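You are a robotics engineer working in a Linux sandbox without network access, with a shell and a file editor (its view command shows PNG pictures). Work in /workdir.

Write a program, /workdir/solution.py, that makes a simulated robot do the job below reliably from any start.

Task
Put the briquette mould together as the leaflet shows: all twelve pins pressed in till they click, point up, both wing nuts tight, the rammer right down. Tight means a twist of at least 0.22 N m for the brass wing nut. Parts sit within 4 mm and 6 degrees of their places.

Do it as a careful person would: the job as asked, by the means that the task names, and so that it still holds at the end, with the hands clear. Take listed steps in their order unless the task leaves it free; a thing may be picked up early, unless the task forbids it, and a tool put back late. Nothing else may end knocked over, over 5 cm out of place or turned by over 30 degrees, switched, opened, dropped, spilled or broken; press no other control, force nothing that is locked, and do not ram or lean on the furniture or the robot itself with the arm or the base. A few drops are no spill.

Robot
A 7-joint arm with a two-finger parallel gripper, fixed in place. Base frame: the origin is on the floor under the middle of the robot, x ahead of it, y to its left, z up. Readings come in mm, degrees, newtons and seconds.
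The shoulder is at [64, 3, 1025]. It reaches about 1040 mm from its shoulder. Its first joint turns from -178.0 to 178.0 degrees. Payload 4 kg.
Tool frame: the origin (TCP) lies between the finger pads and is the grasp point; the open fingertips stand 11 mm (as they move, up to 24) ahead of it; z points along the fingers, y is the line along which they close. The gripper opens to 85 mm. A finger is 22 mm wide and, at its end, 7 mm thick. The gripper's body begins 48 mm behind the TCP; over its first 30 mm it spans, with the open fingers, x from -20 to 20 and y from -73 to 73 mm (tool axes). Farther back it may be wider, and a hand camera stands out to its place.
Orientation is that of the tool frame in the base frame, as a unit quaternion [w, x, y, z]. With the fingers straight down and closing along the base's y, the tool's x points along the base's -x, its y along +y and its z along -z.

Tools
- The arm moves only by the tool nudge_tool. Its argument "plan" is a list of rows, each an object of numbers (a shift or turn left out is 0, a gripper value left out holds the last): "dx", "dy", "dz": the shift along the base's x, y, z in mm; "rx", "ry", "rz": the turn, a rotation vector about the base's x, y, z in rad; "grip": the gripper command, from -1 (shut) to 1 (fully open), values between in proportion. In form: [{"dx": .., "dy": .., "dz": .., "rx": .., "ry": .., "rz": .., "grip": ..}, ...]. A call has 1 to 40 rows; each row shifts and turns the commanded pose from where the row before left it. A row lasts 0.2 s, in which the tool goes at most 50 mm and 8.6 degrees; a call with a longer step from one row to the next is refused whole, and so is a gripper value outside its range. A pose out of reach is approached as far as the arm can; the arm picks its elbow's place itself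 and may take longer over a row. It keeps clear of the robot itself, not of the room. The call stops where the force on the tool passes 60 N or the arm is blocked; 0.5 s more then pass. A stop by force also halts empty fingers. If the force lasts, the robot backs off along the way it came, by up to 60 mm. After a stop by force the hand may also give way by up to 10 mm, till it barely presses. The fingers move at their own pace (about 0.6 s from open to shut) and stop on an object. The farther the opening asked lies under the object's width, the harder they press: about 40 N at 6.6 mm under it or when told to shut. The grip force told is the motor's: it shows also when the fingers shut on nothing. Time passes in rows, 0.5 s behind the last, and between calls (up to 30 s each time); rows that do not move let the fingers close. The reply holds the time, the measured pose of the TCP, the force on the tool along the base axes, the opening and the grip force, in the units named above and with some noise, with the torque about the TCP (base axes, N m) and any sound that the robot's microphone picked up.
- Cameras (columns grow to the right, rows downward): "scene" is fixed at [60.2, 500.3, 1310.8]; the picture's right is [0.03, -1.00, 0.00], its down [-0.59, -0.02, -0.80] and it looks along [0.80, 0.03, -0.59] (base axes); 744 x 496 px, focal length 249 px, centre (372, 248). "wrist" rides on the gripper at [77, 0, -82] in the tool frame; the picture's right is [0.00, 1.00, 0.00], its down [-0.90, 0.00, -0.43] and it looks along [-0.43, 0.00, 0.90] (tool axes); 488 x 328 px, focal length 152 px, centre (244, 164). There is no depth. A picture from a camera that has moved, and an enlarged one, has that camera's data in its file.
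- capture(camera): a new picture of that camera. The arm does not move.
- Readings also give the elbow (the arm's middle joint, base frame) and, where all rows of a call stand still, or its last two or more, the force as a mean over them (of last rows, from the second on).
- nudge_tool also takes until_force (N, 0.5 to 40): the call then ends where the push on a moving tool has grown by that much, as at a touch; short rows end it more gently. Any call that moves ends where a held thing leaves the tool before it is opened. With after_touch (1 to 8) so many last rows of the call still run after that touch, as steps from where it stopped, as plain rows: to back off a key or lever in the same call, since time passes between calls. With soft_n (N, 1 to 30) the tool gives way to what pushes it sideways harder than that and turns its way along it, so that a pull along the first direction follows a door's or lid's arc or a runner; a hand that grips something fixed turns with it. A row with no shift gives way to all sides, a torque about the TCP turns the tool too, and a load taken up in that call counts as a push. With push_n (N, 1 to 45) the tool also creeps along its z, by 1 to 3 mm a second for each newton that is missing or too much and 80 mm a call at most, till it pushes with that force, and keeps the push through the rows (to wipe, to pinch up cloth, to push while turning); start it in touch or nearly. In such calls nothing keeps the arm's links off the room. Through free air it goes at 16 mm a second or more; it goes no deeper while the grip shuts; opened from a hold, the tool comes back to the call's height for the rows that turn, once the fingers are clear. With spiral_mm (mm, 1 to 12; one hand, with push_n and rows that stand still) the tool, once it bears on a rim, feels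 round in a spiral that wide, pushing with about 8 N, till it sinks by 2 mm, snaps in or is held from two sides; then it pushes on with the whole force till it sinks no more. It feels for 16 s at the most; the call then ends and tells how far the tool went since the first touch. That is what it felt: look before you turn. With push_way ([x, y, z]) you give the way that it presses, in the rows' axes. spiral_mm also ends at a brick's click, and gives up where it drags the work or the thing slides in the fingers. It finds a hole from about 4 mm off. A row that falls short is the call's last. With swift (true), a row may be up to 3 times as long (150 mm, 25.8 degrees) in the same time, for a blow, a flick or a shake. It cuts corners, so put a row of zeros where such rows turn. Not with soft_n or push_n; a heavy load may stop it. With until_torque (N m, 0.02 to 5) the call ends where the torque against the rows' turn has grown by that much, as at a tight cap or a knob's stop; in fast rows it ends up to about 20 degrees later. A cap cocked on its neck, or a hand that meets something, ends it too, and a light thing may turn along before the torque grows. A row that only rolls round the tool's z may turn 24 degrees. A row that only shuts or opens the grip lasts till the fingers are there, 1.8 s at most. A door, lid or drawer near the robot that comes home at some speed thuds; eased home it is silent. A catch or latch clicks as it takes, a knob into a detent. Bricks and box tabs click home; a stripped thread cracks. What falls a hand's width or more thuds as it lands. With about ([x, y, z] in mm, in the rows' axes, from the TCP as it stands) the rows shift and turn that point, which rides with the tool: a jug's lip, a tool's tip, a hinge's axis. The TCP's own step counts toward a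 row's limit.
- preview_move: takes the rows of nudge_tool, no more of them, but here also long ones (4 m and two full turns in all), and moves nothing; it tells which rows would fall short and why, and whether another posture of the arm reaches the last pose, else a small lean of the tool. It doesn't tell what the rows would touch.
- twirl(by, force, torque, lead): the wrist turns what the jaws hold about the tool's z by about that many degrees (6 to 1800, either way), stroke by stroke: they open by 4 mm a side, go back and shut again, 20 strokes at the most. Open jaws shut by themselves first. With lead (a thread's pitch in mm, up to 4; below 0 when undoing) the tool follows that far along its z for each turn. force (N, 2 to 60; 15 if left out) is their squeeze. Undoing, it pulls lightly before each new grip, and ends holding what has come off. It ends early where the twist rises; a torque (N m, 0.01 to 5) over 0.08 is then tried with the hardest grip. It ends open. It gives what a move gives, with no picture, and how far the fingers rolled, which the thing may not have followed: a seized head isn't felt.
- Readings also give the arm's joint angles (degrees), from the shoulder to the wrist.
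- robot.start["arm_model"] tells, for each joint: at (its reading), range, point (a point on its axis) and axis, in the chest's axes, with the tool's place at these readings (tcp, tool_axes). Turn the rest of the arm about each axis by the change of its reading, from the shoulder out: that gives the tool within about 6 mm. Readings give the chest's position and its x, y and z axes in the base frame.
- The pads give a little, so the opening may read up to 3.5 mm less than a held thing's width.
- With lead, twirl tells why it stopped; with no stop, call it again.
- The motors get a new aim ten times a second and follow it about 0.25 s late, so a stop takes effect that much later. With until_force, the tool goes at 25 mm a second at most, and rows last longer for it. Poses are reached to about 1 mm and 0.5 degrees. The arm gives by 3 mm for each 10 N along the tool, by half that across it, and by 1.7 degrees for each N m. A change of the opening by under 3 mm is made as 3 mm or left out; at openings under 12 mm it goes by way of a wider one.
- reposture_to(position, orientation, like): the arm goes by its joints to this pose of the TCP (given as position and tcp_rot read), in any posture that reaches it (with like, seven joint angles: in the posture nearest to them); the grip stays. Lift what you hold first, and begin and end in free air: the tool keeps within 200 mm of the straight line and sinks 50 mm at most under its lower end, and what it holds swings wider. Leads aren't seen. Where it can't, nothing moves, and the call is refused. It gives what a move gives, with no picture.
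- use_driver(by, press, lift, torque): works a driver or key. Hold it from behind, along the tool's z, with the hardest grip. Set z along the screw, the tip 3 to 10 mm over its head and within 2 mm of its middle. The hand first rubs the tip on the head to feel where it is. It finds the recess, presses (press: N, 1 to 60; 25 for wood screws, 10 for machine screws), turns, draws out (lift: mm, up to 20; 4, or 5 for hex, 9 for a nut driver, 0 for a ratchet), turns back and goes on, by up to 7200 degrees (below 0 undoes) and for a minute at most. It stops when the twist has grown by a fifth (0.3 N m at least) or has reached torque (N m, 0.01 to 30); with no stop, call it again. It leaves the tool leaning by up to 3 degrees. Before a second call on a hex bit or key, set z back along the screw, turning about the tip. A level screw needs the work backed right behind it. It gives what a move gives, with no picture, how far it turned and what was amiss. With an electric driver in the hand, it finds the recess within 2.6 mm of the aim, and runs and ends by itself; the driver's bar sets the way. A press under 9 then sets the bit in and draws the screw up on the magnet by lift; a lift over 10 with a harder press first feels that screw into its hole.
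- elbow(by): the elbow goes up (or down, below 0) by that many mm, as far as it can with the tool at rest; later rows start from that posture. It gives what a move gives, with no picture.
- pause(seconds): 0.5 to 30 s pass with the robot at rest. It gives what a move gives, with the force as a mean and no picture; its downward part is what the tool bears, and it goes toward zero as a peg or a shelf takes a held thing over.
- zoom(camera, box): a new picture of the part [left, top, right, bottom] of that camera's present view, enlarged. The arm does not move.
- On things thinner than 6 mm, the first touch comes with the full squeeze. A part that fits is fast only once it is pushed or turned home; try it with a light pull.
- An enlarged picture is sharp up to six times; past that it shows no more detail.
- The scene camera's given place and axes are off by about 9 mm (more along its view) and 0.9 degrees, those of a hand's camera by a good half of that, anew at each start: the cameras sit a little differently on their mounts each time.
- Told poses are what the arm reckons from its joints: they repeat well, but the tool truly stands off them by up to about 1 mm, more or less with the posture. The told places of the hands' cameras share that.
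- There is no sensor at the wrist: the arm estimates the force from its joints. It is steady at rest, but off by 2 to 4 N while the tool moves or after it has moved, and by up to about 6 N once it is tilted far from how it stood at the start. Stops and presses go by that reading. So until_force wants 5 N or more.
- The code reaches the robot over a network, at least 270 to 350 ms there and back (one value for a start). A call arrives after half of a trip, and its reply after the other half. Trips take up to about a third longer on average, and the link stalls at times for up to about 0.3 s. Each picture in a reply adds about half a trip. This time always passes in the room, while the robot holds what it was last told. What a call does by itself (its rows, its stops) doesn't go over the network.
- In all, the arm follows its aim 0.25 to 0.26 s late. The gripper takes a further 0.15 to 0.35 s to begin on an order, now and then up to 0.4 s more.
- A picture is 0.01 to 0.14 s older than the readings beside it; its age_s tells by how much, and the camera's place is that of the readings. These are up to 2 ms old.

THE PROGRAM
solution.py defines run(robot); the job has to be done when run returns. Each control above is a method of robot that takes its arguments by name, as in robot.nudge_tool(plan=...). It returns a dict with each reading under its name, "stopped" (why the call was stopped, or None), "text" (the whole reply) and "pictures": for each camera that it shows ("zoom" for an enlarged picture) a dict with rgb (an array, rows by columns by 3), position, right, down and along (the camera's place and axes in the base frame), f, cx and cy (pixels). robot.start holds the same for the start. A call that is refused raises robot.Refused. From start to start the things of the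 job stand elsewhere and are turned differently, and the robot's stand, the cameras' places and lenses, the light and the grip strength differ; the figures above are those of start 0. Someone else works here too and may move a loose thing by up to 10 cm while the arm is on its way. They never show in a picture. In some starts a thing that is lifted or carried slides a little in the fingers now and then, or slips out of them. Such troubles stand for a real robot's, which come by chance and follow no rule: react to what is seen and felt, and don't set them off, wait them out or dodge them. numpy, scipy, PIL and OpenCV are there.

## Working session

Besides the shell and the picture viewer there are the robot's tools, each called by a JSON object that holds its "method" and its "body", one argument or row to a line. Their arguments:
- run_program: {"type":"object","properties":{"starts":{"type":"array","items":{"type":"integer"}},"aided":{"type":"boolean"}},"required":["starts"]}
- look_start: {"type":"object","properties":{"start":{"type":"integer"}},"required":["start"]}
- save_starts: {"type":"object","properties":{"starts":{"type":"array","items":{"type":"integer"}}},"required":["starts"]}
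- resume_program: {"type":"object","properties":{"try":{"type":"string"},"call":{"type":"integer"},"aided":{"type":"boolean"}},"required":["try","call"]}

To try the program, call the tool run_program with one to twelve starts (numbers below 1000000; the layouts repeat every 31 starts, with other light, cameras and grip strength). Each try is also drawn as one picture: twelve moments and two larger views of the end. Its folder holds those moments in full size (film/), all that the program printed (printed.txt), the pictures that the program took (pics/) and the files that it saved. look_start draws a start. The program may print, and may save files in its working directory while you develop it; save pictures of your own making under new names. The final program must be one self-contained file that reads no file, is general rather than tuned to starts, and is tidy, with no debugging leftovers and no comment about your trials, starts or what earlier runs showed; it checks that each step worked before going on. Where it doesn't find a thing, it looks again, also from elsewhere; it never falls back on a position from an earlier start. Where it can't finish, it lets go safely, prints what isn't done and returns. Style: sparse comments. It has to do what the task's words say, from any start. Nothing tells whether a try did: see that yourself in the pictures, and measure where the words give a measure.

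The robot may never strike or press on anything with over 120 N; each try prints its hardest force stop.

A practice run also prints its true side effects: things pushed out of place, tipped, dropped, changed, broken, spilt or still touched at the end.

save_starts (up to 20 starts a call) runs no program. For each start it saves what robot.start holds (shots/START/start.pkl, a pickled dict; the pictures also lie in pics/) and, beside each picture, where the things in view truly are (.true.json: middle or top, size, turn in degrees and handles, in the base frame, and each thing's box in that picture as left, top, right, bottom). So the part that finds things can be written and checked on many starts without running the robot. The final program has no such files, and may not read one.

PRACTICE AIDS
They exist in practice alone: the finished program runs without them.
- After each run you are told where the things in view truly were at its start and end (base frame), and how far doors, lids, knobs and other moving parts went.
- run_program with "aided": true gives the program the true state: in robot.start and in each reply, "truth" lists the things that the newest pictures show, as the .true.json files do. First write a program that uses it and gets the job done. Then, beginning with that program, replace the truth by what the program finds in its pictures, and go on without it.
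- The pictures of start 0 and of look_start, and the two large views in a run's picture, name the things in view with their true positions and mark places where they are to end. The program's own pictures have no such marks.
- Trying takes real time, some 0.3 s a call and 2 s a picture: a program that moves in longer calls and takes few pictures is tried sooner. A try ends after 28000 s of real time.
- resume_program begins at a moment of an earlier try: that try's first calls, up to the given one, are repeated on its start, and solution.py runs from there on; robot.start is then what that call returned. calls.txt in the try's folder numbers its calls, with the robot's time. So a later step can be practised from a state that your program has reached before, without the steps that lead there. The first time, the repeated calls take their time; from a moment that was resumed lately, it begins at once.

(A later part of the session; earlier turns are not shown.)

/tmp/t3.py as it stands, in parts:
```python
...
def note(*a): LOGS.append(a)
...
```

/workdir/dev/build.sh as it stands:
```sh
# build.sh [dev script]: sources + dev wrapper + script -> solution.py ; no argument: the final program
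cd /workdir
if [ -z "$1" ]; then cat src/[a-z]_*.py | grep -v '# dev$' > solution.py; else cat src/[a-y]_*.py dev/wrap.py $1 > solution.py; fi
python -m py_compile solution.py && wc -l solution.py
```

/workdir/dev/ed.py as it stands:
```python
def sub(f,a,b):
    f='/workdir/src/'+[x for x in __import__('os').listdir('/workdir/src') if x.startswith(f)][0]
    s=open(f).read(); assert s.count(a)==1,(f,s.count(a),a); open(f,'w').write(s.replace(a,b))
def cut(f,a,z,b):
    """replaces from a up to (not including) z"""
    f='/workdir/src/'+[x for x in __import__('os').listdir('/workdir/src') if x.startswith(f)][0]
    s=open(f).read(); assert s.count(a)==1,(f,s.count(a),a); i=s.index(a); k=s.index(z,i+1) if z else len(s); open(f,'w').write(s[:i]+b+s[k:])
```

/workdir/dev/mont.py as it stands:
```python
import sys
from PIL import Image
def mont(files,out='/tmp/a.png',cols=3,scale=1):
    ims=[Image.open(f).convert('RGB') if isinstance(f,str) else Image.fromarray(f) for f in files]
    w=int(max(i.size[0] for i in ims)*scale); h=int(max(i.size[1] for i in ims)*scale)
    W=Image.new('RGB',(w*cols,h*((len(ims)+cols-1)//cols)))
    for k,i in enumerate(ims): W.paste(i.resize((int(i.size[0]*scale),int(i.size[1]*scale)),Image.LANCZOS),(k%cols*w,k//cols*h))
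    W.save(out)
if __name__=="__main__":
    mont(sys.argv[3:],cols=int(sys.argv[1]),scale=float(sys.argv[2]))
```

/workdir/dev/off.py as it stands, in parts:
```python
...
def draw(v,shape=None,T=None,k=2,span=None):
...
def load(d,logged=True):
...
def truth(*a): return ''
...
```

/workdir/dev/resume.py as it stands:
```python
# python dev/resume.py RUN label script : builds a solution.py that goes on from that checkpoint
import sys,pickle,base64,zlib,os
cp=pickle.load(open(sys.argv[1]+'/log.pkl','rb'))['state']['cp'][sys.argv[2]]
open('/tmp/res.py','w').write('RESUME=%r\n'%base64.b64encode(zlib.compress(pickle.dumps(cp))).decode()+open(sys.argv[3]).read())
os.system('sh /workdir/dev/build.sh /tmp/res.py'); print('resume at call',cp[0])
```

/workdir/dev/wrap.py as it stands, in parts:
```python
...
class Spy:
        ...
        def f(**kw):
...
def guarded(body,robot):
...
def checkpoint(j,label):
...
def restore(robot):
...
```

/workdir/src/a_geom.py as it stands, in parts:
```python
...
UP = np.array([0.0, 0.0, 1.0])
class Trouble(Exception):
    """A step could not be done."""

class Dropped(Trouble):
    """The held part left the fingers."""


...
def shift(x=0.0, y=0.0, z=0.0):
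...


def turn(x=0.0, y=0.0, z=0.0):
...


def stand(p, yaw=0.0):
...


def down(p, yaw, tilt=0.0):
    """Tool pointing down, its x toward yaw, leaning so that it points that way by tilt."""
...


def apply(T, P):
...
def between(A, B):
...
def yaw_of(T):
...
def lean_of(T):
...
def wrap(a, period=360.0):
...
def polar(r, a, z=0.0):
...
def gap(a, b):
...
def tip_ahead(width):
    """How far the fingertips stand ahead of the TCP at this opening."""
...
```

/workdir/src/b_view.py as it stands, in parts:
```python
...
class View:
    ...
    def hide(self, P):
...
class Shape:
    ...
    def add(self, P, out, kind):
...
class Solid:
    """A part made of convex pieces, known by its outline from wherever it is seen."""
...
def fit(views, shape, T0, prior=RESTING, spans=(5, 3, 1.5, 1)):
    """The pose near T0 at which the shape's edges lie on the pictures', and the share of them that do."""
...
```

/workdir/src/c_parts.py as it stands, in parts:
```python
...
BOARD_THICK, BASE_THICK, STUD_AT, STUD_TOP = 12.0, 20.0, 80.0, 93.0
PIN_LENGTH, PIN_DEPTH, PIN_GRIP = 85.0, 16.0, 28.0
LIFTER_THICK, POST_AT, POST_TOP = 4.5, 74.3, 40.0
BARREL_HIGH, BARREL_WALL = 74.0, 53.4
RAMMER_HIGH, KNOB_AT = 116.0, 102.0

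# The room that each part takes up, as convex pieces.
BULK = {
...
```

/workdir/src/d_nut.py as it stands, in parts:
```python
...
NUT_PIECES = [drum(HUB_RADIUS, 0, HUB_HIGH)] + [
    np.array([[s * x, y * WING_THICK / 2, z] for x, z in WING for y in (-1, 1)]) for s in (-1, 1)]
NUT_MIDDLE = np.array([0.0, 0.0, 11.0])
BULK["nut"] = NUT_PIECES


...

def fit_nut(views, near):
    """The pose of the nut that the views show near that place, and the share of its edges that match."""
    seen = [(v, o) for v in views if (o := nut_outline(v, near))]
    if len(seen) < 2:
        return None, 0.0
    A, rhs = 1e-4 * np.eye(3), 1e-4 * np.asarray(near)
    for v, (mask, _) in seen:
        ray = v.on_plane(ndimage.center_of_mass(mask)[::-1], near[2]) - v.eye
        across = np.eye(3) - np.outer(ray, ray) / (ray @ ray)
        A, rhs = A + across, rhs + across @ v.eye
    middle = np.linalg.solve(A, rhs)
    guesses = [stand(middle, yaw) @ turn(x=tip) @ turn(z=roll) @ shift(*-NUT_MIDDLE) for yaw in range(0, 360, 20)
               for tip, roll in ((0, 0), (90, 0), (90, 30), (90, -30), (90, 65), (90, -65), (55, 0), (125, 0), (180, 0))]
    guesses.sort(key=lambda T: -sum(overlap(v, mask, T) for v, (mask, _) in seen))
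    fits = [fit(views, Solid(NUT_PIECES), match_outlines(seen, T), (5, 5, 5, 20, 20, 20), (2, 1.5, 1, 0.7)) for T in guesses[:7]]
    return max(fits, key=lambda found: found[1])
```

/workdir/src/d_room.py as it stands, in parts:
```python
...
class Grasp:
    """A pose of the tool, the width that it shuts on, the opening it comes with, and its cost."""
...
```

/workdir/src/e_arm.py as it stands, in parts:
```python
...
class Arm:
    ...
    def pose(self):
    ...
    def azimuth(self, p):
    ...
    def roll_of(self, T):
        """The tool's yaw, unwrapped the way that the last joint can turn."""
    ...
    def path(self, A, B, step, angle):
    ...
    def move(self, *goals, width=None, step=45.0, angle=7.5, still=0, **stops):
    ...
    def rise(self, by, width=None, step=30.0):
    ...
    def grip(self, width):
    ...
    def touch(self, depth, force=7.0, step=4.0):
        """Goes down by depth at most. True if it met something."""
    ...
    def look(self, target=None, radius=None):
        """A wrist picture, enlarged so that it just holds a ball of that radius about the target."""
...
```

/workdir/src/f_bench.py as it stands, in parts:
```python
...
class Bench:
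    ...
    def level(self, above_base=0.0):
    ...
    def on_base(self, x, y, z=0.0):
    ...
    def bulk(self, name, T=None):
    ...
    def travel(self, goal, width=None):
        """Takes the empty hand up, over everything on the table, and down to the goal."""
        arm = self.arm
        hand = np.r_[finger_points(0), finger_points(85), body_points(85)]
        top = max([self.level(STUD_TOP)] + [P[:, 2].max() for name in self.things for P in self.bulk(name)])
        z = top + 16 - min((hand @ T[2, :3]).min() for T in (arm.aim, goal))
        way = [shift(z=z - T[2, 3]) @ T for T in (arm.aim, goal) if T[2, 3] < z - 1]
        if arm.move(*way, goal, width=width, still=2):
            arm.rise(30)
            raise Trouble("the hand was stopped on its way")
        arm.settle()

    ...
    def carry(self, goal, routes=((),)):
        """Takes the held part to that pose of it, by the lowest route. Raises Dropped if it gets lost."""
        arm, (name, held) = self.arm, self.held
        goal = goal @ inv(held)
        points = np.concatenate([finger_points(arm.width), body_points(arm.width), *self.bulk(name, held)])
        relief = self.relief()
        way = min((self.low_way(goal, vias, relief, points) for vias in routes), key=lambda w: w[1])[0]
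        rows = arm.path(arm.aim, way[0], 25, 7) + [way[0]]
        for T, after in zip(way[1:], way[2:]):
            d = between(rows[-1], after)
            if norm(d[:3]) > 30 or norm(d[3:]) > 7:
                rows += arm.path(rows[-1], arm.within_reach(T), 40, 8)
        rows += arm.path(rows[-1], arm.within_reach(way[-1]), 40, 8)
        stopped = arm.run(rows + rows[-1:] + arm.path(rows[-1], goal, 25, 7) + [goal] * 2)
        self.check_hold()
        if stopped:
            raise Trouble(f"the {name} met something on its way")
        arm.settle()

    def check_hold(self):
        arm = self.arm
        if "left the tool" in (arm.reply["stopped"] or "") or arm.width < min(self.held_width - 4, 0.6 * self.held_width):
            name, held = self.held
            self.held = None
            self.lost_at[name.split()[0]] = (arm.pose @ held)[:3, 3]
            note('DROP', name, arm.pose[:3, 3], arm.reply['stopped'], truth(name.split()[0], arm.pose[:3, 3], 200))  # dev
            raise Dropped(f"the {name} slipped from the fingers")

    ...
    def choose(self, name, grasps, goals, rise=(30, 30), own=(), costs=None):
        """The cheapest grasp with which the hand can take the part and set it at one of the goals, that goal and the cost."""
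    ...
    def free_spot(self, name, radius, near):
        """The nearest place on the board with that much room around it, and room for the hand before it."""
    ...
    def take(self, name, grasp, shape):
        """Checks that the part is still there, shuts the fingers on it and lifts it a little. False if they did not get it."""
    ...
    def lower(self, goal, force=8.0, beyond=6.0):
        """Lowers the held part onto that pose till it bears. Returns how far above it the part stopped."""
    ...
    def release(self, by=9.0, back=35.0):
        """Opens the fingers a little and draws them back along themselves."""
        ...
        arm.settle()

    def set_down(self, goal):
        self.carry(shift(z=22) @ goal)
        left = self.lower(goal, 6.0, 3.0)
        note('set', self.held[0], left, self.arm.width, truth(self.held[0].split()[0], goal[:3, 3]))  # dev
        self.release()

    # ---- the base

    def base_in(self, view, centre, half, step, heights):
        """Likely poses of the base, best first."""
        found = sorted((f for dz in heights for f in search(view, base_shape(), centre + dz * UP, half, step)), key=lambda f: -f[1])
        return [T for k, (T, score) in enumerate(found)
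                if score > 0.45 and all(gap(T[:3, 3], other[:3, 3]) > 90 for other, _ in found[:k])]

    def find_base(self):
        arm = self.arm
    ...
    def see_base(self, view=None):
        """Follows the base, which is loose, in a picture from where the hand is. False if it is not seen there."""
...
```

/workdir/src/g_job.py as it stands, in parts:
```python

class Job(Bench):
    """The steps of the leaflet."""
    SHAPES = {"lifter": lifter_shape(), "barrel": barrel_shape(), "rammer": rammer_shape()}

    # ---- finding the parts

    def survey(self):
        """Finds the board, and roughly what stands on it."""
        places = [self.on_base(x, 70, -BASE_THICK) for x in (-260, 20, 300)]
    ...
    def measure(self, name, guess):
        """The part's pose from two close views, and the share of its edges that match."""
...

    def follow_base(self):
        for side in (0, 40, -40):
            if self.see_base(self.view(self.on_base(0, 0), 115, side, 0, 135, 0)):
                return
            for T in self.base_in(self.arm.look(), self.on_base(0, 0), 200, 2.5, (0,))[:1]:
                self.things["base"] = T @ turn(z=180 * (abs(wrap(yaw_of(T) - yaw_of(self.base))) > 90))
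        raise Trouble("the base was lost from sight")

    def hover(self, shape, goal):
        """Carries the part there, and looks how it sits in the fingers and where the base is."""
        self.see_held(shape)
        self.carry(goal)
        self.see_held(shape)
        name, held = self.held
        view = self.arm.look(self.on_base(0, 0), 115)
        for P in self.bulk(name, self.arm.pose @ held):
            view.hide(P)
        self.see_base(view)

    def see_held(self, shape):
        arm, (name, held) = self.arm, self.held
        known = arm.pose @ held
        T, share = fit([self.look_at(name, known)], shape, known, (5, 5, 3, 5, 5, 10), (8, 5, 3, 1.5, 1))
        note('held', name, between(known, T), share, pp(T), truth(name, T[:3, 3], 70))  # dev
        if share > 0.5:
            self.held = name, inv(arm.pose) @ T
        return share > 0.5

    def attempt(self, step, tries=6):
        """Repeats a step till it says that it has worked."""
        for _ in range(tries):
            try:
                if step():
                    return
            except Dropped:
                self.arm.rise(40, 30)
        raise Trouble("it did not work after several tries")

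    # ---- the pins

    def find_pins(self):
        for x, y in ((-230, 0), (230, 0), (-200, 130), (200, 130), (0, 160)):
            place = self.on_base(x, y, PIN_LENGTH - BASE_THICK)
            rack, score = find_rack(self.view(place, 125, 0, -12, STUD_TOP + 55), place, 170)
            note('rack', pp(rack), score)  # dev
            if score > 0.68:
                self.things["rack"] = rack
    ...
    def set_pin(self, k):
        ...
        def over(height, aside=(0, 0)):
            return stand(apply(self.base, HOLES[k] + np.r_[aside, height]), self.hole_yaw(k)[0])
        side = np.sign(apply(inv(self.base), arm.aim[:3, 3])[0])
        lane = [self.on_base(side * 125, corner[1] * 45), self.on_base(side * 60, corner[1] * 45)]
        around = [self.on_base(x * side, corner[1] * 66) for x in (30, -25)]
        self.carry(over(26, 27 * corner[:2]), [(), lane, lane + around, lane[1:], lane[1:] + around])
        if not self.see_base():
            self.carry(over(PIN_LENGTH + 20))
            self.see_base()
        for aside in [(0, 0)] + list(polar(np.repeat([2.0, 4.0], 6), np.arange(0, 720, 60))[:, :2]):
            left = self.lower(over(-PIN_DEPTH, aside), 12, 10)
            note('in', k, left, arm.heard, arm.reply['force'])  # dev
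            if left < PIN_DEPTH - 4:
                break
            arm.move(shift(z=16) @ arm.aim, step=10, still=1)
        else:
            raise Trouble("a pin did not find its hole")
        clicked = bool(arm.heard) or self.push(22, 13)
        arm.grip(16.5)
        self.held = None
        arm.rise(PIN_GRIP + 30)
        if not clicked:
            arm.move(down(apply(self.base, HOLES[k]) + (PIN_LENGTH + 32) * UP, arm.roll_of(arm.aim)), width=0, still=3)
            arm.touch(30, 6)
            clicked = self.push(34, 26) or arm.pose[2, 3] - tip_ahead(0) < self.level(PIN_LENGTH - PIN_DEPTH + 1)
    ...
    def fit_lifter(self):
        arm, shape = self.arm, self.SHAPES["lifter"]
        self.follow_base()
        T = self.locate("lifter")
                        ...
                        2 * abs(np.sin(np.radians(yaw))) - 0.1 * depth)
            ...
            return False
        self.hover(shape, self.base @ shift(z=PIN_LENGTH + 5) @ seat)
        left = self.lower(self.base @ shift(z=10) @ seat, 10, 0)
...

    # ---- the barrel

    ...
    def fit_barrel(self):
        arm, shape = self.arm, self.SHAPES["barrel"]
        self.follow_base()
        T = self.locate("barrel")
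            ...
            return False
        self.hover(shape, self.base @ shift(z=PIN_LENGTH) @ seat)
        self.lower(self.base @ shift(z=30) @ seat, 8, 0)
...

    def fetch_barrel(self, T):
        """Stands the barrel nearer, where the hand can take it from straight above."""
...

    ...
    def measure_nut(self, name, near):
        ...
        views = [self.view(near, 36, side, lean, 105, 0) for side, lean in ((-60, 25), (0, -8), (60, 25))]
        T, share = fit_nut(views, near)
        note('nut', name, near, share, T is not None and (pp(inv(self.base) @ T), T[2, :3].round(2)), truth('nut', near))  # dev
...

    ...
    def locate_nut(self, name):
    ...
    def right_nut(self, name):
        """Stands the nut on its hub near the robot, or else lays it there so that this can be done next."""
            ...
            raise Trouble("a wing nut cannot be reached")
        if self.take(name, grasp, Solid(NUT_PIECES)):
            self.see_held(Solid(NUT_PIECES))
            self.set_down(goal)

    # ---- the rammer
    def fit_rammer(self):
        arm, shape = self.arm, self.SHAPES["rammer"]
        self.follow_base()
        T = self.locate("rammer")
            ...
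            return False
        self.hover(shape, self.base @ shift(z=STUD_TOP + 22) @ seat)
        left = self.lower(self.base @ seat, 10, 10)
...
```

View /tmp/a.png

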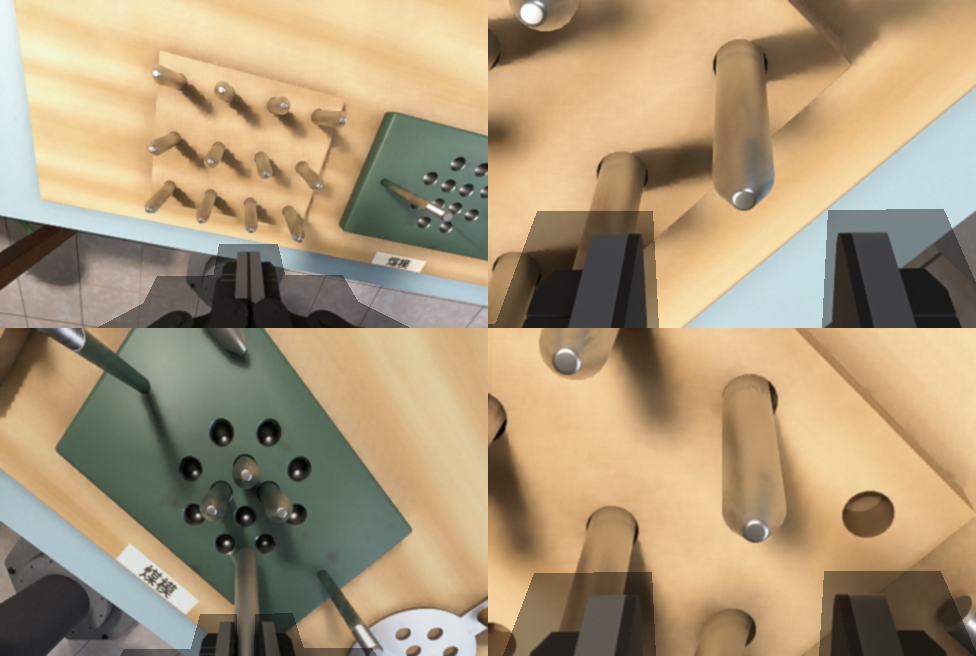

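```bash
cd /workdir && cp -r src /tmp/src_bak1 && python - <<'E'
exec(open('dev/ed.py').read())
sub('a_','''class Dropped(Trouble):
    """The held part left the fingers."""
''','''class Snag(Trouble):
    """Something went wrong that is worth another try."""
''')
sub('c_','RAMMER_HIGH, KNOB_AT = 116.0, 102.0\n','RAMMER_HIGH, KNOB_AT = 116.0, 102.0\nNUT_SEAT, PITCH = 80.0, 1.25\n')
sub('d_n','BULK["nut"] = NUT_PIECES\n','NUT = Solid(NUT_PIECES)\nBULK["nut"] = NUT_PIECES\n')
sub('d_n','fit(views, Solid(NUT_PIECES), match','fit(views, NUT, match')
sub('d_n','def fit_nut(views, near):','def find_nut(views, near):')
sub('g_','T, share = fit_nut(views, near)','T, share = find_nut(views, near)')
sub('f_','raise Trouble("the hand was stopped on its way")','raise Snag("the hand was stopped on its way")')
sub('f_','Raises Dropped if it gets lost."""','"""'.strip()); sub('f_','by the lowest route. """','by the lowest route."""')
sub('f_','raise Trouble(f"the {name} met something on its way")','raise Snag(f"the {name} met something on its way")')
sub('f_','raise Dropped(f"the {name} slipped from the fingers")','raise Snag(f"the {name} slipped from the fingers")')
sub('f_','''    # ---- the base
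''','''    def let_go(self):
        """Sets down whatever the hand holds, as it is turned, and lifts the hand clear."""
        arm = self.arm
        try:
            if self.held:
                name, held = self.held
                points = np.concatenate(self.bulk(name, arm.pose @ held))
                foot = np.r_[points[:, :2].mean(0), points[:, 2].min()]
                spot = self.free_spot(name, gap(points, foot).max() + 25 * (name[:3] in ("pin", "nut")), foot)
                self.set_down(shift(*spot - foot) @ arm.pose @ held)
        except Trouble:
            if self.held:
                arm.touch(200, 6)
                self.release()
        arm.rise(40)

    def press_on(self, p, force=10.0):
        """Presses on that place with shut fingers. Returns the height at which they stopped."""
        arm = self.arm
        self.travel(down(p + (tip_ahead(0) + 25) * UP, arm.azimuth(p)), 0)
        arm.touch(110, force)
        z = arm.pose[2, 3] - tip_ahead(0)
        arm.rise(p[2] + 25 - z)
        return z

    # ---- the base
''')
cut('g_','    def attempt(self','    # ---- the pins','''    def slip_on(self, shape, seat, clear, stops):
        """Lowers the held part over the pins to its seat on the base, looking again at each height in stops."""
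        for aside in ((0, 0), (1.5, 0), (-1.5, 0), (0, 1.5), (0, -1.5)):
            self.hover(shape, self.base @ shift(z=clear) @ seat)
            for height in stops:
                left = self.lower(self.base @ shift(*aside, height) @ seat, 10, 0 if height else 10)
                note('slip on', self.held[0], height, left, self.arm.reply['force'], truth(self.held[0]))  # dev
                if left > 8:
                    break
                if height == stops[-1]:
                    return
                self.see_held(shape)
        raise Snag(f"the {self.held[0]} does not go down")

    def check_seat(self, name, seat, presses):
        """Looks whether the part lies on its seat, and presses it down at those points of it if it sits high."""
        for last in (False, False, True):
            T, share = self.measure(name, self.base @ seat)
            off = between(self.base @ seat, T)
            note('seat', name, off, share, truth(name))  # dev
            if share > 0.45 and norm(off[:3]) < 3.5 and norm(off[3:]) < 4:
                self.things[name] = self.base @ seat
                self.fitted.add(name)
                return True
            for p in () if last else presses:
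                self.press_on(apply(self.base @ seat, p) + 45 * UP)
            self.follow_base()
        self.things[name] = T
        return False

    def attempt(self, step, tries=10):
        """Repeats a step till it says that it has worked."""
        why = "it did not work after several tries"
        for _ in range(tries):
            try:
                if step():
                    return
            except Snag as snag:
                why = str(snag)
                note('SNAG', why)  # dev
                self.let_go()
        raise Trouble(why)

''')
cut('g_','''        self.hover(shape, self.base @ shift(z=PIN_LENGTH + 5) @ seat)''','    # ---- the barrel','''        self.slip_on(shape, seat, PIN_LENGTH + 5, (10,))
        self.release(8, 75)
        return self.check_seat("lifter", seat, [(0, y, POST_TOP) for y in (-POST_AT, POST_AT)])

''')
cut('g_','''        self.hover(shape, self.base @ shift(z=PIN_LENGTH) @ seat)''','    def fetch_barrel','''        self.slip_on(shape, seat, PIN_LENGTH, (30, 0))
        self.release(7, 45)
        return self.check_seat("barrel", seat, [(0, y, BARREL_HIGH) for y in (-BARREL_WALL, BARREL_WALL)])

''')
sub('g_','''        arm, shape = self.arm, self.SHAPES["lifter"]
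''','''        shape = self.SHAPES["lifter"]
''')
sub('g_','''        arm, shape = self.arm, self.SHAPES["barrel"]
''','''        shape = self.SHAPES["barrel"]
''')
sub('g_','''        if self.take(name, grasp, Solid(NUT_PIECES)):
            self.see_held(Solid(NUT_PIECES))
            self.set_down(goal)
''','''        if self.take(name, grasp, NUT):
            self.see_held(NUT)
            self.set_down(goal)

    def find_nuts(self):
        for name in ("nut 0", "nut 1"):
            if name not in self.things:
                self.locate_nut(name)

    def fit_nut(self, name, x):
        """Takes an upright nut by its hub and screws it onto the stud at x."""
        if not self.locate_nut(name):
            raise Trouble("a wing nut was not found")
        T = self.things[name]
        grasps = [Grasp(stand(T[:3, 3], yaw_of(T)) @ down([0, 0, 3], a) @ shift(z=-tip_ahead(16.6)), 16.6, 30) for a in (0, 180)]
        stud = self.on_base(x, 0, STUD_TOP + 5)
        grasp = self.choose(name, grasps, [stand(stud, a) for a in range(0, 360, 60)])[0] if lean_of(T) < 8 else None
        if grasp is None:
            self.right_nut(name)
            return False
        self.things[name] = stand(T[:3, 3], yaw_of(T))
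        if not self.take(name, grasp, NUT):
            return False
        self.start_nut(x)
        return self.screw_down(name, self.on_base(x, 0))

    def twist(self, axis, by, step, still=2, **stops):
        """Turns the hand about the stud, following its thread. True if it was stopped."""
        arm, angles = self.arm, np.linspace(0, by, int(abs(by) / step) + 2)[1:]
        poses = [stand(axis + PITCH * a / 360 * UP, a) @ shift(*-axis) @ arm.aim for a in angles]
        return arm.run(poses + poses[-1:] * still, **stops)

    def start_nut(self, x):
        """Sets the held nut on the stud and turns it till a light pull shows that the thread has it."""
        arm = self.arm
        yaw = arm.azimuth(self.on_base(x, 0)) + 90 + yaw_of(arm.pose @ self.held[1]) - arm.roll_of(arm.pose)
        self.carry(stand(self.on_base(x, 0, STUD_TOP + 12), yaw))
        self.keep_base()
        for aside in ASIDE:
            goal = stand(self.on_base(x, 0, STUD_TOP) + aside, yaw)
            left = self.lower(goal, 6, 14)
            self.twist(self.on_base(x, 0), -179, 12, until_torque=0.6)
            low, before = arm.aim, arm.pose[2, 3]
            held = arm.move(shift(z=12) @ low, step=1.5, until_force=7)
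            note('stud', left, held, arm.pose[2, 3] - before, arm.reply['force'], arm.width)  # dev
            self.check_hold()
            if held:
                arm.move(low, still=1)
                name, held = self.held
                self.things[name], self.held = arm.pose @ held, None
                return
            arm.move(shift(z=10) @ goal @ inv(self.held[1]), still=1)
        raise Snag("a wing nut does not take the thread")

    def see_nut(self, name, axis):
        """Measures the height and turn of the nut on its stud. False if it is not there."""
        known = stand(np.r_[axis[:2], self.things[name][2, 3]], yaw_of(self.things[name]))
        view, best = self.arm.look(known[:3, 3] + NUT_MIDDLE, 30), (known, 0.0)
        for a in (0, 30, -30, 60, -60, 90):
            if best[1] < 0.75:
                best = max(best, fit([view], NUT, known @ turn(z=a), (0.5, 0.5, 5, 0.5, 0.5, 10), (3, 2, 1, 1)), key=lambda f: f[1])
        self.things[name] = stand(np.r_[axis[:2], best[0][2, 3]], yaw_of(best[0]))
        note('on stud', best[0][2, 3] - self.level(), best[1], between(known, best[0])[[0, 1, 5]], self.arm.reply['moment'][2])  # dev
        return best[1] > 0.45

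    def screw_down(self, name, axis):
        """Half turns, with the fingers on the hub, till the nut is tight on the barrel's ear."""
        arm, az, idle = self.arm, self.arm.azimuth(axis), []
        for _ in range(30):
            arm.grip(50)
            idle.append(arm.reply["moment"][2])
            if not self.see_nut(name, axis):
                raise Snag("the wing nut is not on its stud")
            T = self.things[name]
            roll = 70 + wrap(yaw_of(T) - az - 70, 180)
            arm.move(down(T[:3, 3] + (3 + tip_ahead(16.6)) * UP, az + roll), angle=23, still=1)
            arm.grip(0)
            held = inv(arm.pose) @ T
            low = T[2, 3] < self.level(NUT_SEAT + 2)
            stopped = self.twist(axis, max(-179, -100 - roll), 8 if low else 12, until_torque=0.55)
            tight = (stopped or arm.reply["moment"][2] - np.mean(idle) > 0.4) and self.tighten(axis, np.mean(idle))
            self.things[name] = arm.pose @ held
            if tight:
                self.twist(axis, 3, 3)
                arm.grip(50)
                seated = self.see_nut(name, axis) and self.things[name][2, 3] < self.level(NUT_SEAT + 2.5)
                arm.rise(45)
                if not seated:
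                    raise Trouble("a wing nut is stuck above the barrel's ear")
                self.fitted.add(name)
                return True
        raise Trouble("a wing nut does not get tight")

    def tighten(self, axis, idle):
        """Turns on in small steps. True once the twist is well above what is asked, False if it stays slack."""
        twists = []
        while len(twists) < 15:
            self.twist(axis, -4, 5, 4)
            twists.append(self.arm.reply["moment"][2] - idle)
            if len(twists) >= 3 and not 0.15 < np.mean(twists[-3:]) < 0.6:
                break
        note('tighten', np.array(twists) * 10, self.arm.width, self.arm.heard)  # dev
        return np.mean(twists[-3:]) >= 0.6
''')
sub('g_','''    def follow_base(self):''','''    def keep_base(self):
        """With a part in the hand, makes sure of where the base is."""
        arm, (name, held) = self.arm, self.held
        view = arm.look(self.on_base(0, 0), 115)
        for P in self.bulk(name, arm.pose @ held):
            view.hide(P)
        if not self.see_base(view):
            self.let_go()
            self.follow_base()
            raise Snag("the base has moved")

    def follow_base(self):''')
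cut('g_','''        name, held = self.held
        view = self.arm.look(self.on_base(0, 0), 115)''','    def see_held','''        self.keep_base()

''')
cut('g_','''        self.hover(shape, self.base @ shift(z=STUD_TOP + 22) @ seat)''','','''        self.slip_on(shape, seat, STUD_TOP + 22, (0,))
        self.release(16, 45)
        top = self.press_on(apply(self.things["rammer"], RAMMER_HIGH * UP), 12) - self.level(LIFTER_THICK + RAMMER_HIGH)
        note('knob', top, truth('rammer'))  # dev
        return top < 3
''')
sub('g_','''        arm, shape = self.arm, self.SHAPES["rammer"]
''','''        shape = self.SHAPES["rammer"]
''')
sub('g_','''        for aside in [(0, 0)] + list(polar(np.repeat([2.0, 4.0], 6), np.arange(0, 720, 60))[:, :2]):
            left = self.lower(over(-PIN_DEPTH, aside), 12, 10)''','''        for aside in ASIDE:
            left = self.lower(over(-PIN_DEPTH, aside[:2]), 12, 10)''')
sub('g_','raise Trouble("a pin did not find its hole")','raise Snag("a pin did not find its hole")')
sub('g_','''class Job(Bench):''','''ASIDE = polar(np.repeat([0.0, 2.0, 4.0], [1, 6, 6]), np.arange(0, 780, 60))


class Job(Bench):''')
E
cat > dev/r4.py <<'E'
def body(robot):
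    j=restore(robot)
    j.find_nuts()
    j.attempt(lambda:j.fit_nut('nut 0',STUD_AT)); checkpoint(j,'nut0')
    j.attempt(lambda:j.fit_nut('nut 1',-STUD_AT)); checkpoint(j,'nut1')
    j.attempt(j.fit_rammer); checkpoint(j,'rammer')
def run(robot): guarded(body,robot)
E
python dev/resume.py runs/016_start7 upright dev/r4.py
```

```text
1663 solution.py
resume at call 315
```

{"method": "resume_program", "body": {
  "try": "016_start7",
  "call": 315,
  "aided": true
}}

```text
start 7: the program ran to its end; ended at 1254 s after 248 calls; force stops 0; side effects: none; picture: runs/019_start7/film.png
truly, at the start (base frame, mm): briquette lifter middle [689.0, 202.0, 767.0], turned -45.0 degrees; mould barrel middle [946.0, 167.0, 784.0], turned 155.0 degrees; coal rammer middle [507.0, 651.0, 805.0], turned 73.0 degrees; core pin middle [286.0, 527.0, 789.0], turned -45.0 degrees; core pin middle [317.0, 496.0, 789.0], turned -45.0 degrees; core pin middle [348.0, 465.0, 789.0], turned -45.0 degrees; core pin middle [380.0, 434.0, 789.0], turned -45.0 degrees; core pin middle [322.0, 562.0, 789.0], turned -45.0 degrees; core pin middle [353.0, 531.0, 789.0], turned -45.0 degrees; core pin middle [384.0, 500.0, 789.0], turned -45.0 degrees; core pin middle [415.0, 469.0, 789.0], turned -45.0 degrees; core pin middle [357.0, 598.0, 789.0], turned -45.0 degrees; core pin middle [388.0, 567.0, 789.0], turned -45.0 degrees; core pin middle [419.0, 535.0, 789.0], turned -45.0 degrees; core pin middle [450.0, 504.0, 789.0], turned -45.0 degrees; brass wing nut middle [787.0, 53.0, 755.0], turned 131.0 degrees
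truly, at the end (base frame, mm): briquette lifter middle [538.0, 354.0, 787.0], turned -45.0 degrees; mould barrel middle [539.0, 354.0, 809.0], turned 134.0 degrees; coal rammer middle [537.0, 354.0, 830.0], turned 44.0 degrees; core pin middle [552.0, 320.0, 793.0], turned -47.0 degrees; core pin middle [552.0, 387.0, 793.0], turned -42.0 degrees; core pin middle [523.0, 354.0, 793.0], turned -45.0 degrees; core pin middle [553.0, 354.0, 793.0], turned -45.0 degrees; core pin middle [524.0, 320.0, 793.0], turned -43.0 degrees; core pin middle [524.0, 388.0, 793.0], turned -47.0 degrees; core pin middle [538.0, 339.0, 794.0], turned -46.0 degrees; core pin middle [538.0, 369.0, 793.0], turned -46.0 degrees; core pin middle [504.0, 368.0, 793.0], turned -42.0 degrees; core pin middle [572.0, 339.0, 793.0], turned -44.0 degrees; core pin middle [572.0, 367.0, 793.0], turned -46.0 degrees; brass wing nut middle [482.0, 411.0, 858.0], turned 135.0 degrees; brass wing nut middle [594.0, 297.0, 858.0], turned -7.0 degrees
```

```bash
cd /workdir; grep -v 'on stud' runs/019_start7/notes.txt | cut -c1-200; grep 'on stud' runs/019_start7/notes.txt | awk '{printf "%s/%s ", $5,$6}'; cat runs/019_start7/printed.txt | head -5
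```

```text
[321 647] nut nut 0 [631.9 192.4 757.7] 0.83 ('[180.5 -46.7 -20.2] y135.6 l0.5', array([ 0., -0.,  1.])) []
[323 655] check nut 0 [-0.5 -0.1 -0.   0.  -0.  -0. ] 0.8
[325 660] take nut 0 [ 0.4 -0.6  0.1  0.2  0.  -0.1] tilt 0.0 width 16.6 16.8 [-0.5, -0.7, 0.3] []
[329 672] base [-0.1  0.8  0. ] 0.87
[333 681] stud -5.51 True 0.0 [-2.3, -0.2, -1.2] 16.8
[400 858] tighten [2.6 5.5 4.9 6.  6.6 6.7] 16.5 
[404 863] == checkpoint nut0
[410 875] nut nut 1 [788.8  50.9 754.5] 0.95 ('[391.5 -47.8 -11.6] y175.5 l90.6', array([ 0.3,  0.9, -0. ])) [([789.0, 51.0, 755.0], 130.0, 90)]
[410 875] upright None inf
[410 875] flat (10, np.float64(-6.8), 6, 7) -6.22
[412 888] check nut 1 [-0.3 -0.2 -0.  -0.   0.   0. ] 0.92
[414 893] take nut 1 [-1.2 -0.3 -0.6 -0.2  0.1 -0.1] tilt 6.05 width 10.16 10.8 [-0.9, 0.2, 2.5] [([788.0, 51.0, 755.0], 132.0, 90)]
[416 895] held nut 1 [-0.5  0.4 -0.6 -0.3 -1.3  1.9] 0.9 [779.9  44.5 775.9] y132.6 l89.8 []
[419 905] set nut 1 -2.43 10.5 [([624.0, 200.0, 756.0], -93.0, 88)]
[427 922] nut nut 1 [623.8 199.9 751.5] 0.88 ('[176.7 -38.1 -11.5] y-47.1 l90.3', array([ 0.3,  1. , -0. ])) [([624.0, 202.0, 755.0], -92.0, 90)]
[427 922] upright (10, np.float64(-8.0), 61, 37) -5.37
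[429 930] check nut 1 [ 0.6  0.1  0.  -0.   0.  -0.1] 0.99
[431 935] take nut 1 [-0.1  0.4 -0.4 -0.1 -0.2 -0.1] tilt 61.09 width 9.53 10.0 [-1.9, 1.9, 1.3] [([624.0, 203.0, 755.0], -93.0, 90)]
[433 937] held nut 1 [0. 0. 0. 0. 0. 0.] 0.0 [635.3 202.4 777.3] y-92.1 l90.3 []
[436 947] set nut 1 0.41 10.0 [([624.0, 200.0, 758.0], -91.0, 0)]
[444 965] nut nut 1 [624.  200.4 757.2] 0.84 ('[170.2 -47.2 -19.9] y134.4 l0.4', array([-0.,  0.,  1.])) [([624.0, 200.0, 758.0], -91.0, 0)]
[446 974] check nut 1 [-0.2 -0.1 -0.   0.  -0.  -0. ] 0.8
[448 978] take nut 1 [-0.1  0.4 -0.1  0.2  0.   0.2] tilt 0.0 width 16.6 16.8 [-0.2, 0.9, 2.1] [([624.0, 200.0, 758.0], -91.0, 0)]
[452 990] base [ 0.5 -1.  -0.1] 0.88
[456 1000] stud -5.11 True 0.0 [-2.1, 1.3, 1.6] 16.8
[522 1169] tighten [4.2 2.3 2.4 3.2 1.9 3.1 3.9 1.8 1.  1.7] 16.0 
[535 1199] tighten [11.  11.4 11. ] 12.0 
[539 1205] == checkpoint nut1
[541 1208] base [ 0.3  1.1 -0.4] 0.85
[547 1220] locate rammer 0.6 [507.5 651.6 747.2] y72.5 l0.0 0.74 [([507.0, 651.0, 805.0], 73.0, 0)]
[547 1220] grasp [ -4.5   0.8 114.5] -10.0 20.0
[549 1224] check rammer [-0.2 -0.1 -0.   0.  -0.  -0. ] 0.77
[551 1228] take rammer [-0.5 -0.2  0.2 -0.2  0.1 -0. ] tilt 20.0 width 34 33.5 [-0.2, 2.4, 2.3] [([507.0, 651.0, 805.0], 72.0, 0)]
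[553 1230] held rammer [ 0.2  0.2  0.3 -0.7  0.4  0. ] 0.86 [507.4 653.  768.7] y72.6 l0.5 [([507.0, 652.0, 826.0], 73.0, 0)]
[555 1236] held rammer [ 0.  -0.1  1.  -0.2  0.3 -0.1] 0.93 [538.2 354.1 887.1] y44.5 l0.3 [([537.0, 354.0, 944.0], 44.0, 1)]
[556 1236] base [ 0.4  0.1 -0. ] 0.85
[558 1244] slip on rammer 0 2.61 [-0.7, 1.3, -0.4] [([538.0, 354.0, 830.0], 44.0, 0)]
[563 1254] knob 0.6 [([537.0, 354.0, 830.0], 44.0, 0)]
[563 1254] == checkpoint rammer
86.72/0.92 86.1/0.95 85.45/0.9 84.96/0.93 84.27/0.92 83.8/0.97 82.75/0.92 82.32/0.95 81.63/0.89 81.02/0.93 80.38/0.93 79.3/0.9 79.18/0.96 87.46/0.87 86.71/0.81 86.31/0.95 85.34/0.91 84.81/0.96 84.25/0.88 83.75/0.95 82.83/0.99 82.62/0.62 81.33/0.95 80.5/0.9 78.83/0.94 80.75/0.91 79.29/0.95 
```

View /workdir/runs/019_start7/film.png

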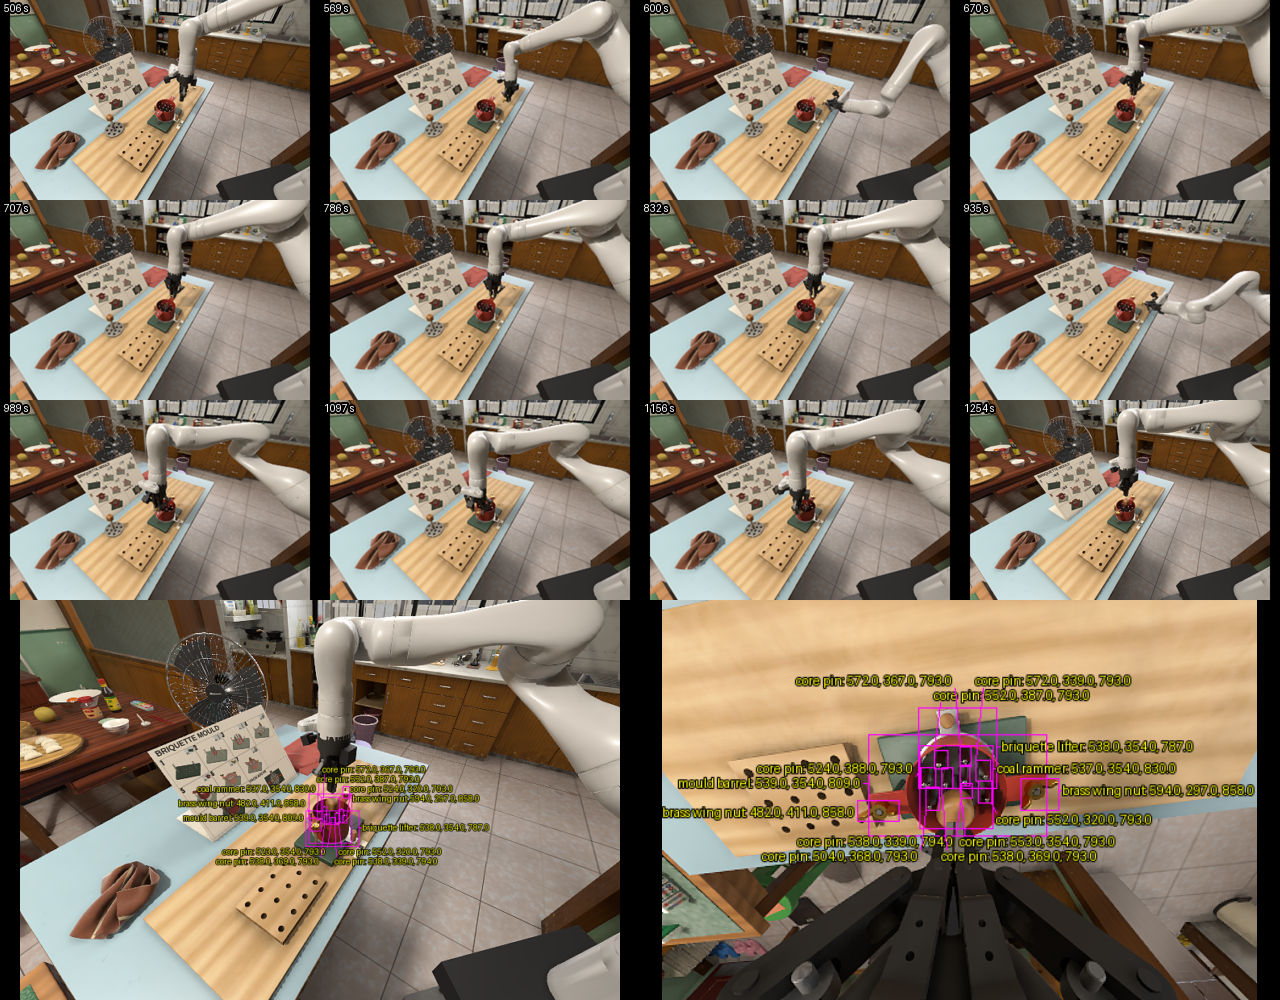

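```bash
cd /workdir && grep 'on stud' runs/019_start7/notes.txt | tail -5; python - <<'E'
import sys; sys.path.insert(0,'dev')
exec(open('dev/off.py').read())
V,m,D=load('runs/019_start7')
for n,nm,kw,r in D['calls']:
    if 505<=n<=539 or 389<=n<=404:
        if 'plan' in kw:
            T=shift(*r['position']); T[:3,:3]=Rotation.from_quat(np.roll(r['tcp_rot'],-1)).as_matrix()
            print(n,len(kw['plan']),round(np.degrees(sum(w['rz'] for w in kw['plan']))),'yaw',round(yaw_of(T)),r['position'][2],r['force'],r['moment'][2],r['gripper_width'],r['joint angles'][6],(r['stopped'] or '')[:22],r.get('heard',''))
S=[v for v in V if 'see_nut' in v.tag]
mont([draw(v,k=1) for v in S[-4:]+S[11:13]],cols=3)
E
```

```text
[504 1120] on stud 81.33 0.95 [ 0.4  0.4 24.9] 0.2
[509 1137] on stud 80.5 0.9 [ 0.1  0.5 26.1] 0.08
[524 1171] on stud 78.83 0.94 [-0.   0.5 27.5] 0.03
[529 1185] on stud 80.75 0.91 [ 0.3  0.3 26.8] 0.07
[538 1203] on stud 79.29 0.95 [ 0.5  0.7 20.2] 0.08
389 25 -179 yaw -46 878.9 [0.1, 0.4, 0.3] 0.05 16.8 -97.8  
390 2 0 yaw -46 879.5 [-0.1, 0.3, 0.2] 0.29 49.5 -97.8  
392 9 180 yaw 134 879.0 [0.0, 0.9, 1.2] 0.04 49.5 72.2  
393 2 0 yaw 134 879.1 [-0.3, 0.6, 1.1] 0.05 16.8 72.1  
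394 25 -179 yaw -13 878.7 [-0.1, 1.6, 0.6] 0.01 16.0 -68.4 stopped in row 21: the 
395 5 -4 yaw -16 878.7 [0.6, 0.2, 0.0] 0.37 16.0 -71.3  
396 5 -4 yaw -20 878.7 [0.5, 1.8, 1.4] 0.66 16.5 -74.7  
397 5 -4 yaw -24 878.7 [1.8, 0.0, 1.8] 0.6 16.5 -78.3  
398 5 -4 yaw -28 878.7 [1.1, 0.9, 1.8] 0.71 16.5 -82.4  
399 5 -4 yaw -32 878.7 [0.3, -0.1, 2.4] 0.77 16.5 -85.8  
400 5 -4 yaw -36 878.7 [0.8, 1.7, 3.0] 0.78 16.5 -89.4  
401 4 3 yaw -34 878.7 [0.0, 0.8, 2.2] 0.29 16.0 -87.6  
402 2 0 yaw -34 878.8 [0.3, 1.2, 2.0] 0.05 50.0 -87.8  
404 3 0 yaw -34 923.7 [-1.1, 0.6, 1.4] 0.16 50.0 -86.2  
505 10 205 yaw 174 880.6 [-1.1, -0.4, 0.3] 0.14 50.0 93.1  
506 2 0 yaw 174 881.1 [-0.9, 0.5, 0.0] 0.12 16.8 93.0  
507 25 -179 yaw -4 880.3 [-3.1, 1.1, 2.2] 0.26 16.0 -75.4  
508 2 0 yaw -5 880.8 [-1.2, 0.8, 1.4] 0.08 50.0 -75.7  
510 10 207 yaw -158 880.8 [-0.5, 1.1, 0.6] 0.2 50.0 119.5  
511 2 0 yaw -158 881.1 [-1.1, 2.1, 0.5] 0.14 16.8 119.3  
512 25 -179 yaw 75 880.4 [-0.2, 2.2, 0.5] 0.27 16.0 -2.4 stopped in row 17: the 
513 5 -4 yaw 71 880.4 [-1.6, 0.8, 0.8] 0.51 16.0 -5.8  
514 5 -4 yaw 67 880.4 [-0.9, 0.0, 1.2] 0.32 16.0 -9.6  
515 5 -4 yaw 63 880.4 [-1.7, 0.1, 0.6] 0.33 16.0 -13.0  
516 5 -4 yaw 59 880.4 [-1.4, 1.8, 0.8] 0.41 16.0 -16.9  
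517 5 -4 yaw 55 880.4 [-1.6, 0.9, 2.0] 0.28 16.0 -21.0  
518 5 -4 yaw 51 880.4 [-1.1, 1.5, 1.7] 0.4 16.0 -24.7  
519 5 -4 yaw 47 880.3 [-1.1, 2.1, 1.9] 0.48 16.0 -28.5  
520 5 -4 yaw 43 880.3 [-0.9, 1.4, 2.5] 0.27 16.0 -32.1  
521 5 -4 yaw 39 880.3 [-0.5, -0.1, 3.2] 0.19 16.0 -35.8  
522 5 -4 yaw 35 880.3 [0.1, 0.8, 2.1] 0.26 16.0 -39.5  
523 2 0 yaw 35 880.3 [-0.1, 0.2, 1.8] 0.03 50.0 -39.5  
525 3 27 yaw 61 879.5 [-1.6, 1.4, -0.3] 0.24 50.0 -15.9  
526 2 0 yaw 61 879.5 [-1.7, 2.0, -0.2] 0.15 16.8 -15.9  
527 17 -118 yaw -55 879.2 [-1.4, 0.8, 0.1] 0.43 16.0 -123.6  
528 2 0 yaw -56 879.6 [-1.0, -0.5, 0.3] 0.07 50.0 -124.0  
530 11 208 yaw 152 882.0 [-1.8, 1.5, 0.7] 0.19 50.0 70.2  
531 2 0 yaw 152 883.8 [-1.0, 1.0, 2.9] 0.43 4.0 70.5  
532 25 -179 yaw 127 883.9 [0.4, 1.6, 0.1] 1.02 7.2 45.9 stopped in row 5: the  
533 5 -4 yaw 123 883.9 [-0.5, 1.1, 0.3] 1.19 8.8 42.1  
534 5 -4 yaw 119 883.9 [-0.4, 1.7, -0.7] 1.23 10.5 38.1  
535 5 -4 yaw 115 883.9 [-2.7, 1.5, 0.2] 1.19 12.0 34.2  
536 4 3 yaw 117 883.9 [0.4, 0.7, 1.0] 0.98 10.8 36.7  
537 2 0 yaw 116 883.8 [0.2, 1.7, -1.7] 0.08 49.5 35.4  
539 3 0 yaw 116 929.0 [-0.8, 1.5, 0.1] 0.16 49.5 37.7  
```

View /tmp/a.png

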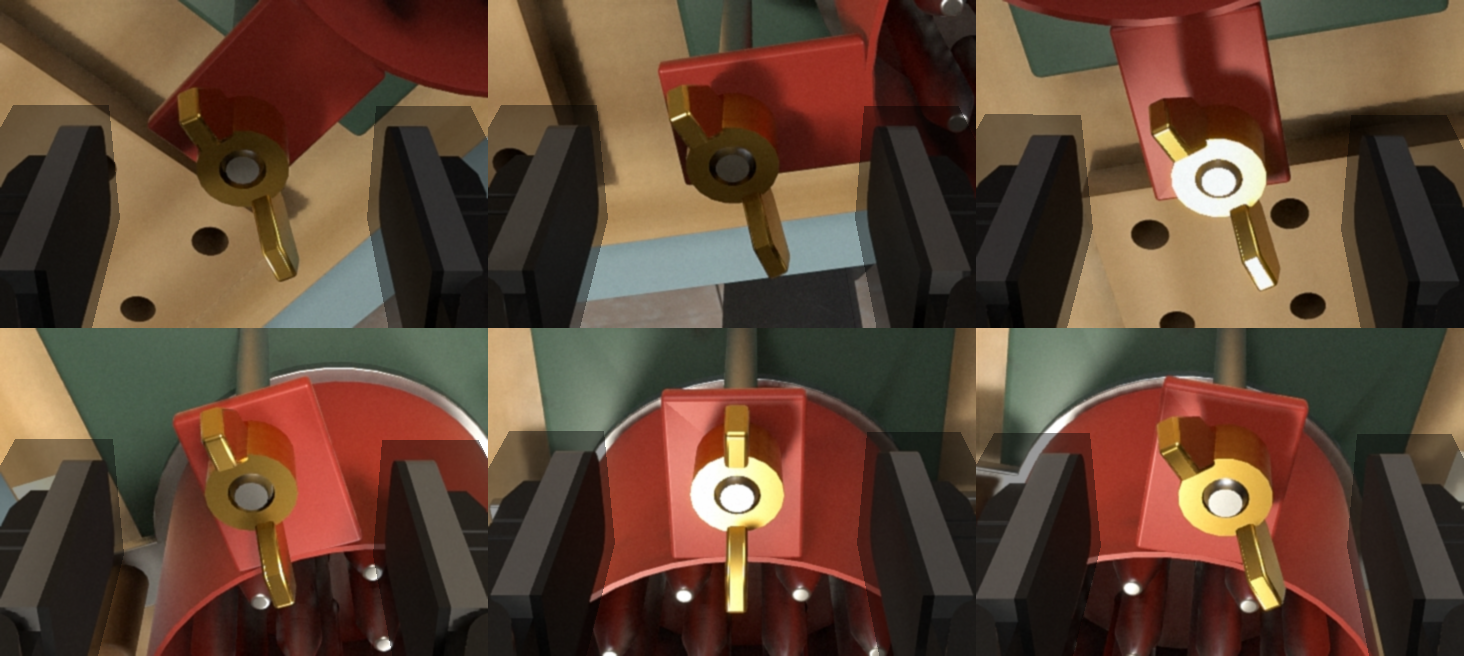

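```bash
cd /workdir && grep 'on stud' runs/019_start7/notes.txt | awk '{printf "%s:%s ", $5,$(NF-1)}'; echo; python - <<'E'
import sys; sys.path.insert(0,'dev')
exec(open('dev/off.py').read())
V,m,D=load('runs/019_start7')
print([ (r['position'][2],r['moment'][2],r['gripper_width']) for n,nm,kw,r in D['calls'] if 'until_torque' in kw])
print([ r['text'] for n,nm,kw,r in D['calls'] if n in (332,)])
E
```

```text
86.72:-0.3] 86.1:] 85.45:0.3] 84.96:0.3] 84.27:0.1] 83.8:0.1] 82.75:] 82.32:0.3] 81.63:] 81.02:0.2] 80.38:-0.2] 79.3:] 79.18:30.3] 87.46:1.3] 86.71:1.1] 86.31:-0.9] 85.34:1.2] 84.81:-0.2] 84.25:1.1] 83.75:0.7] 82.83:-0.8] 82.62:1.1] 81.33:24.9] 80.5:26.1] 78.83:27.5] 80.75:26.8] 79.29:20.2] 
[(880.5, 0.09, 16.8), (880.1, 0.14, 16.8), (880.1, 0.13, 16.8), (880.2, -0.06, 16.8), (879.9, 0.23, 16.8), (880.1, 0.15, 16.8), (879.8, 0.17, 16.8), (879.2, 0.06, 16.8), (879.1, 0.14, 16.8), (878.9, 0.16, 16.8), (879.1, 0.03, 16.8), (878.9, 0.05, 16.8), (878.7, 0.01, 16.0), (881.0, 0.18, 16.8), (880.6, 0.38, 16.8), (879.9, 0.0, 16.8), (880.4, 0.17, 16.8), (880.5, 0.1, 16.8), (880.4, 0.16, 16.8), (880.2, 0.16, 16.8), (880.9, 0.01, 16.8), (880.6, 0.0, 16.5), (881.5, 0.33, 16.0), (880.3, 0.26, 16.0), (880.4, 0.27, 16.0), (879.2, 0.43, 16.0), (883.9, 1.02, 7.2)]
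["time_s: 679.5\nposition: [593.7, 297.1, 880.5]\ntcp_rot: [-0.002, 0.869, -0.495, 0.001]\nforce: [-1.2, 0.2, -1.6]\nmean force: [-1.09, 0.15, -1.48]\nmoment: [-0.01, -0.37, 0.09]\ngripper_width: 16.8\nfinger_force: 39.9\njoint angles: [46.6, 52.5, 40.2, 63.3, -32.1, 74.2, -69.3]\nelbow: [296.0, 239.9, 1278.0]\njoints allow a turn about the tool's z of: [120.0, -280.0]\nchest position: [0.3, 0.1, 1024.9]\nchest axes: [[1.0, 0.0, -0.0001], [0.0, 1.0, 0.0], [0.0001, 0.0, 1.0]]"]
```

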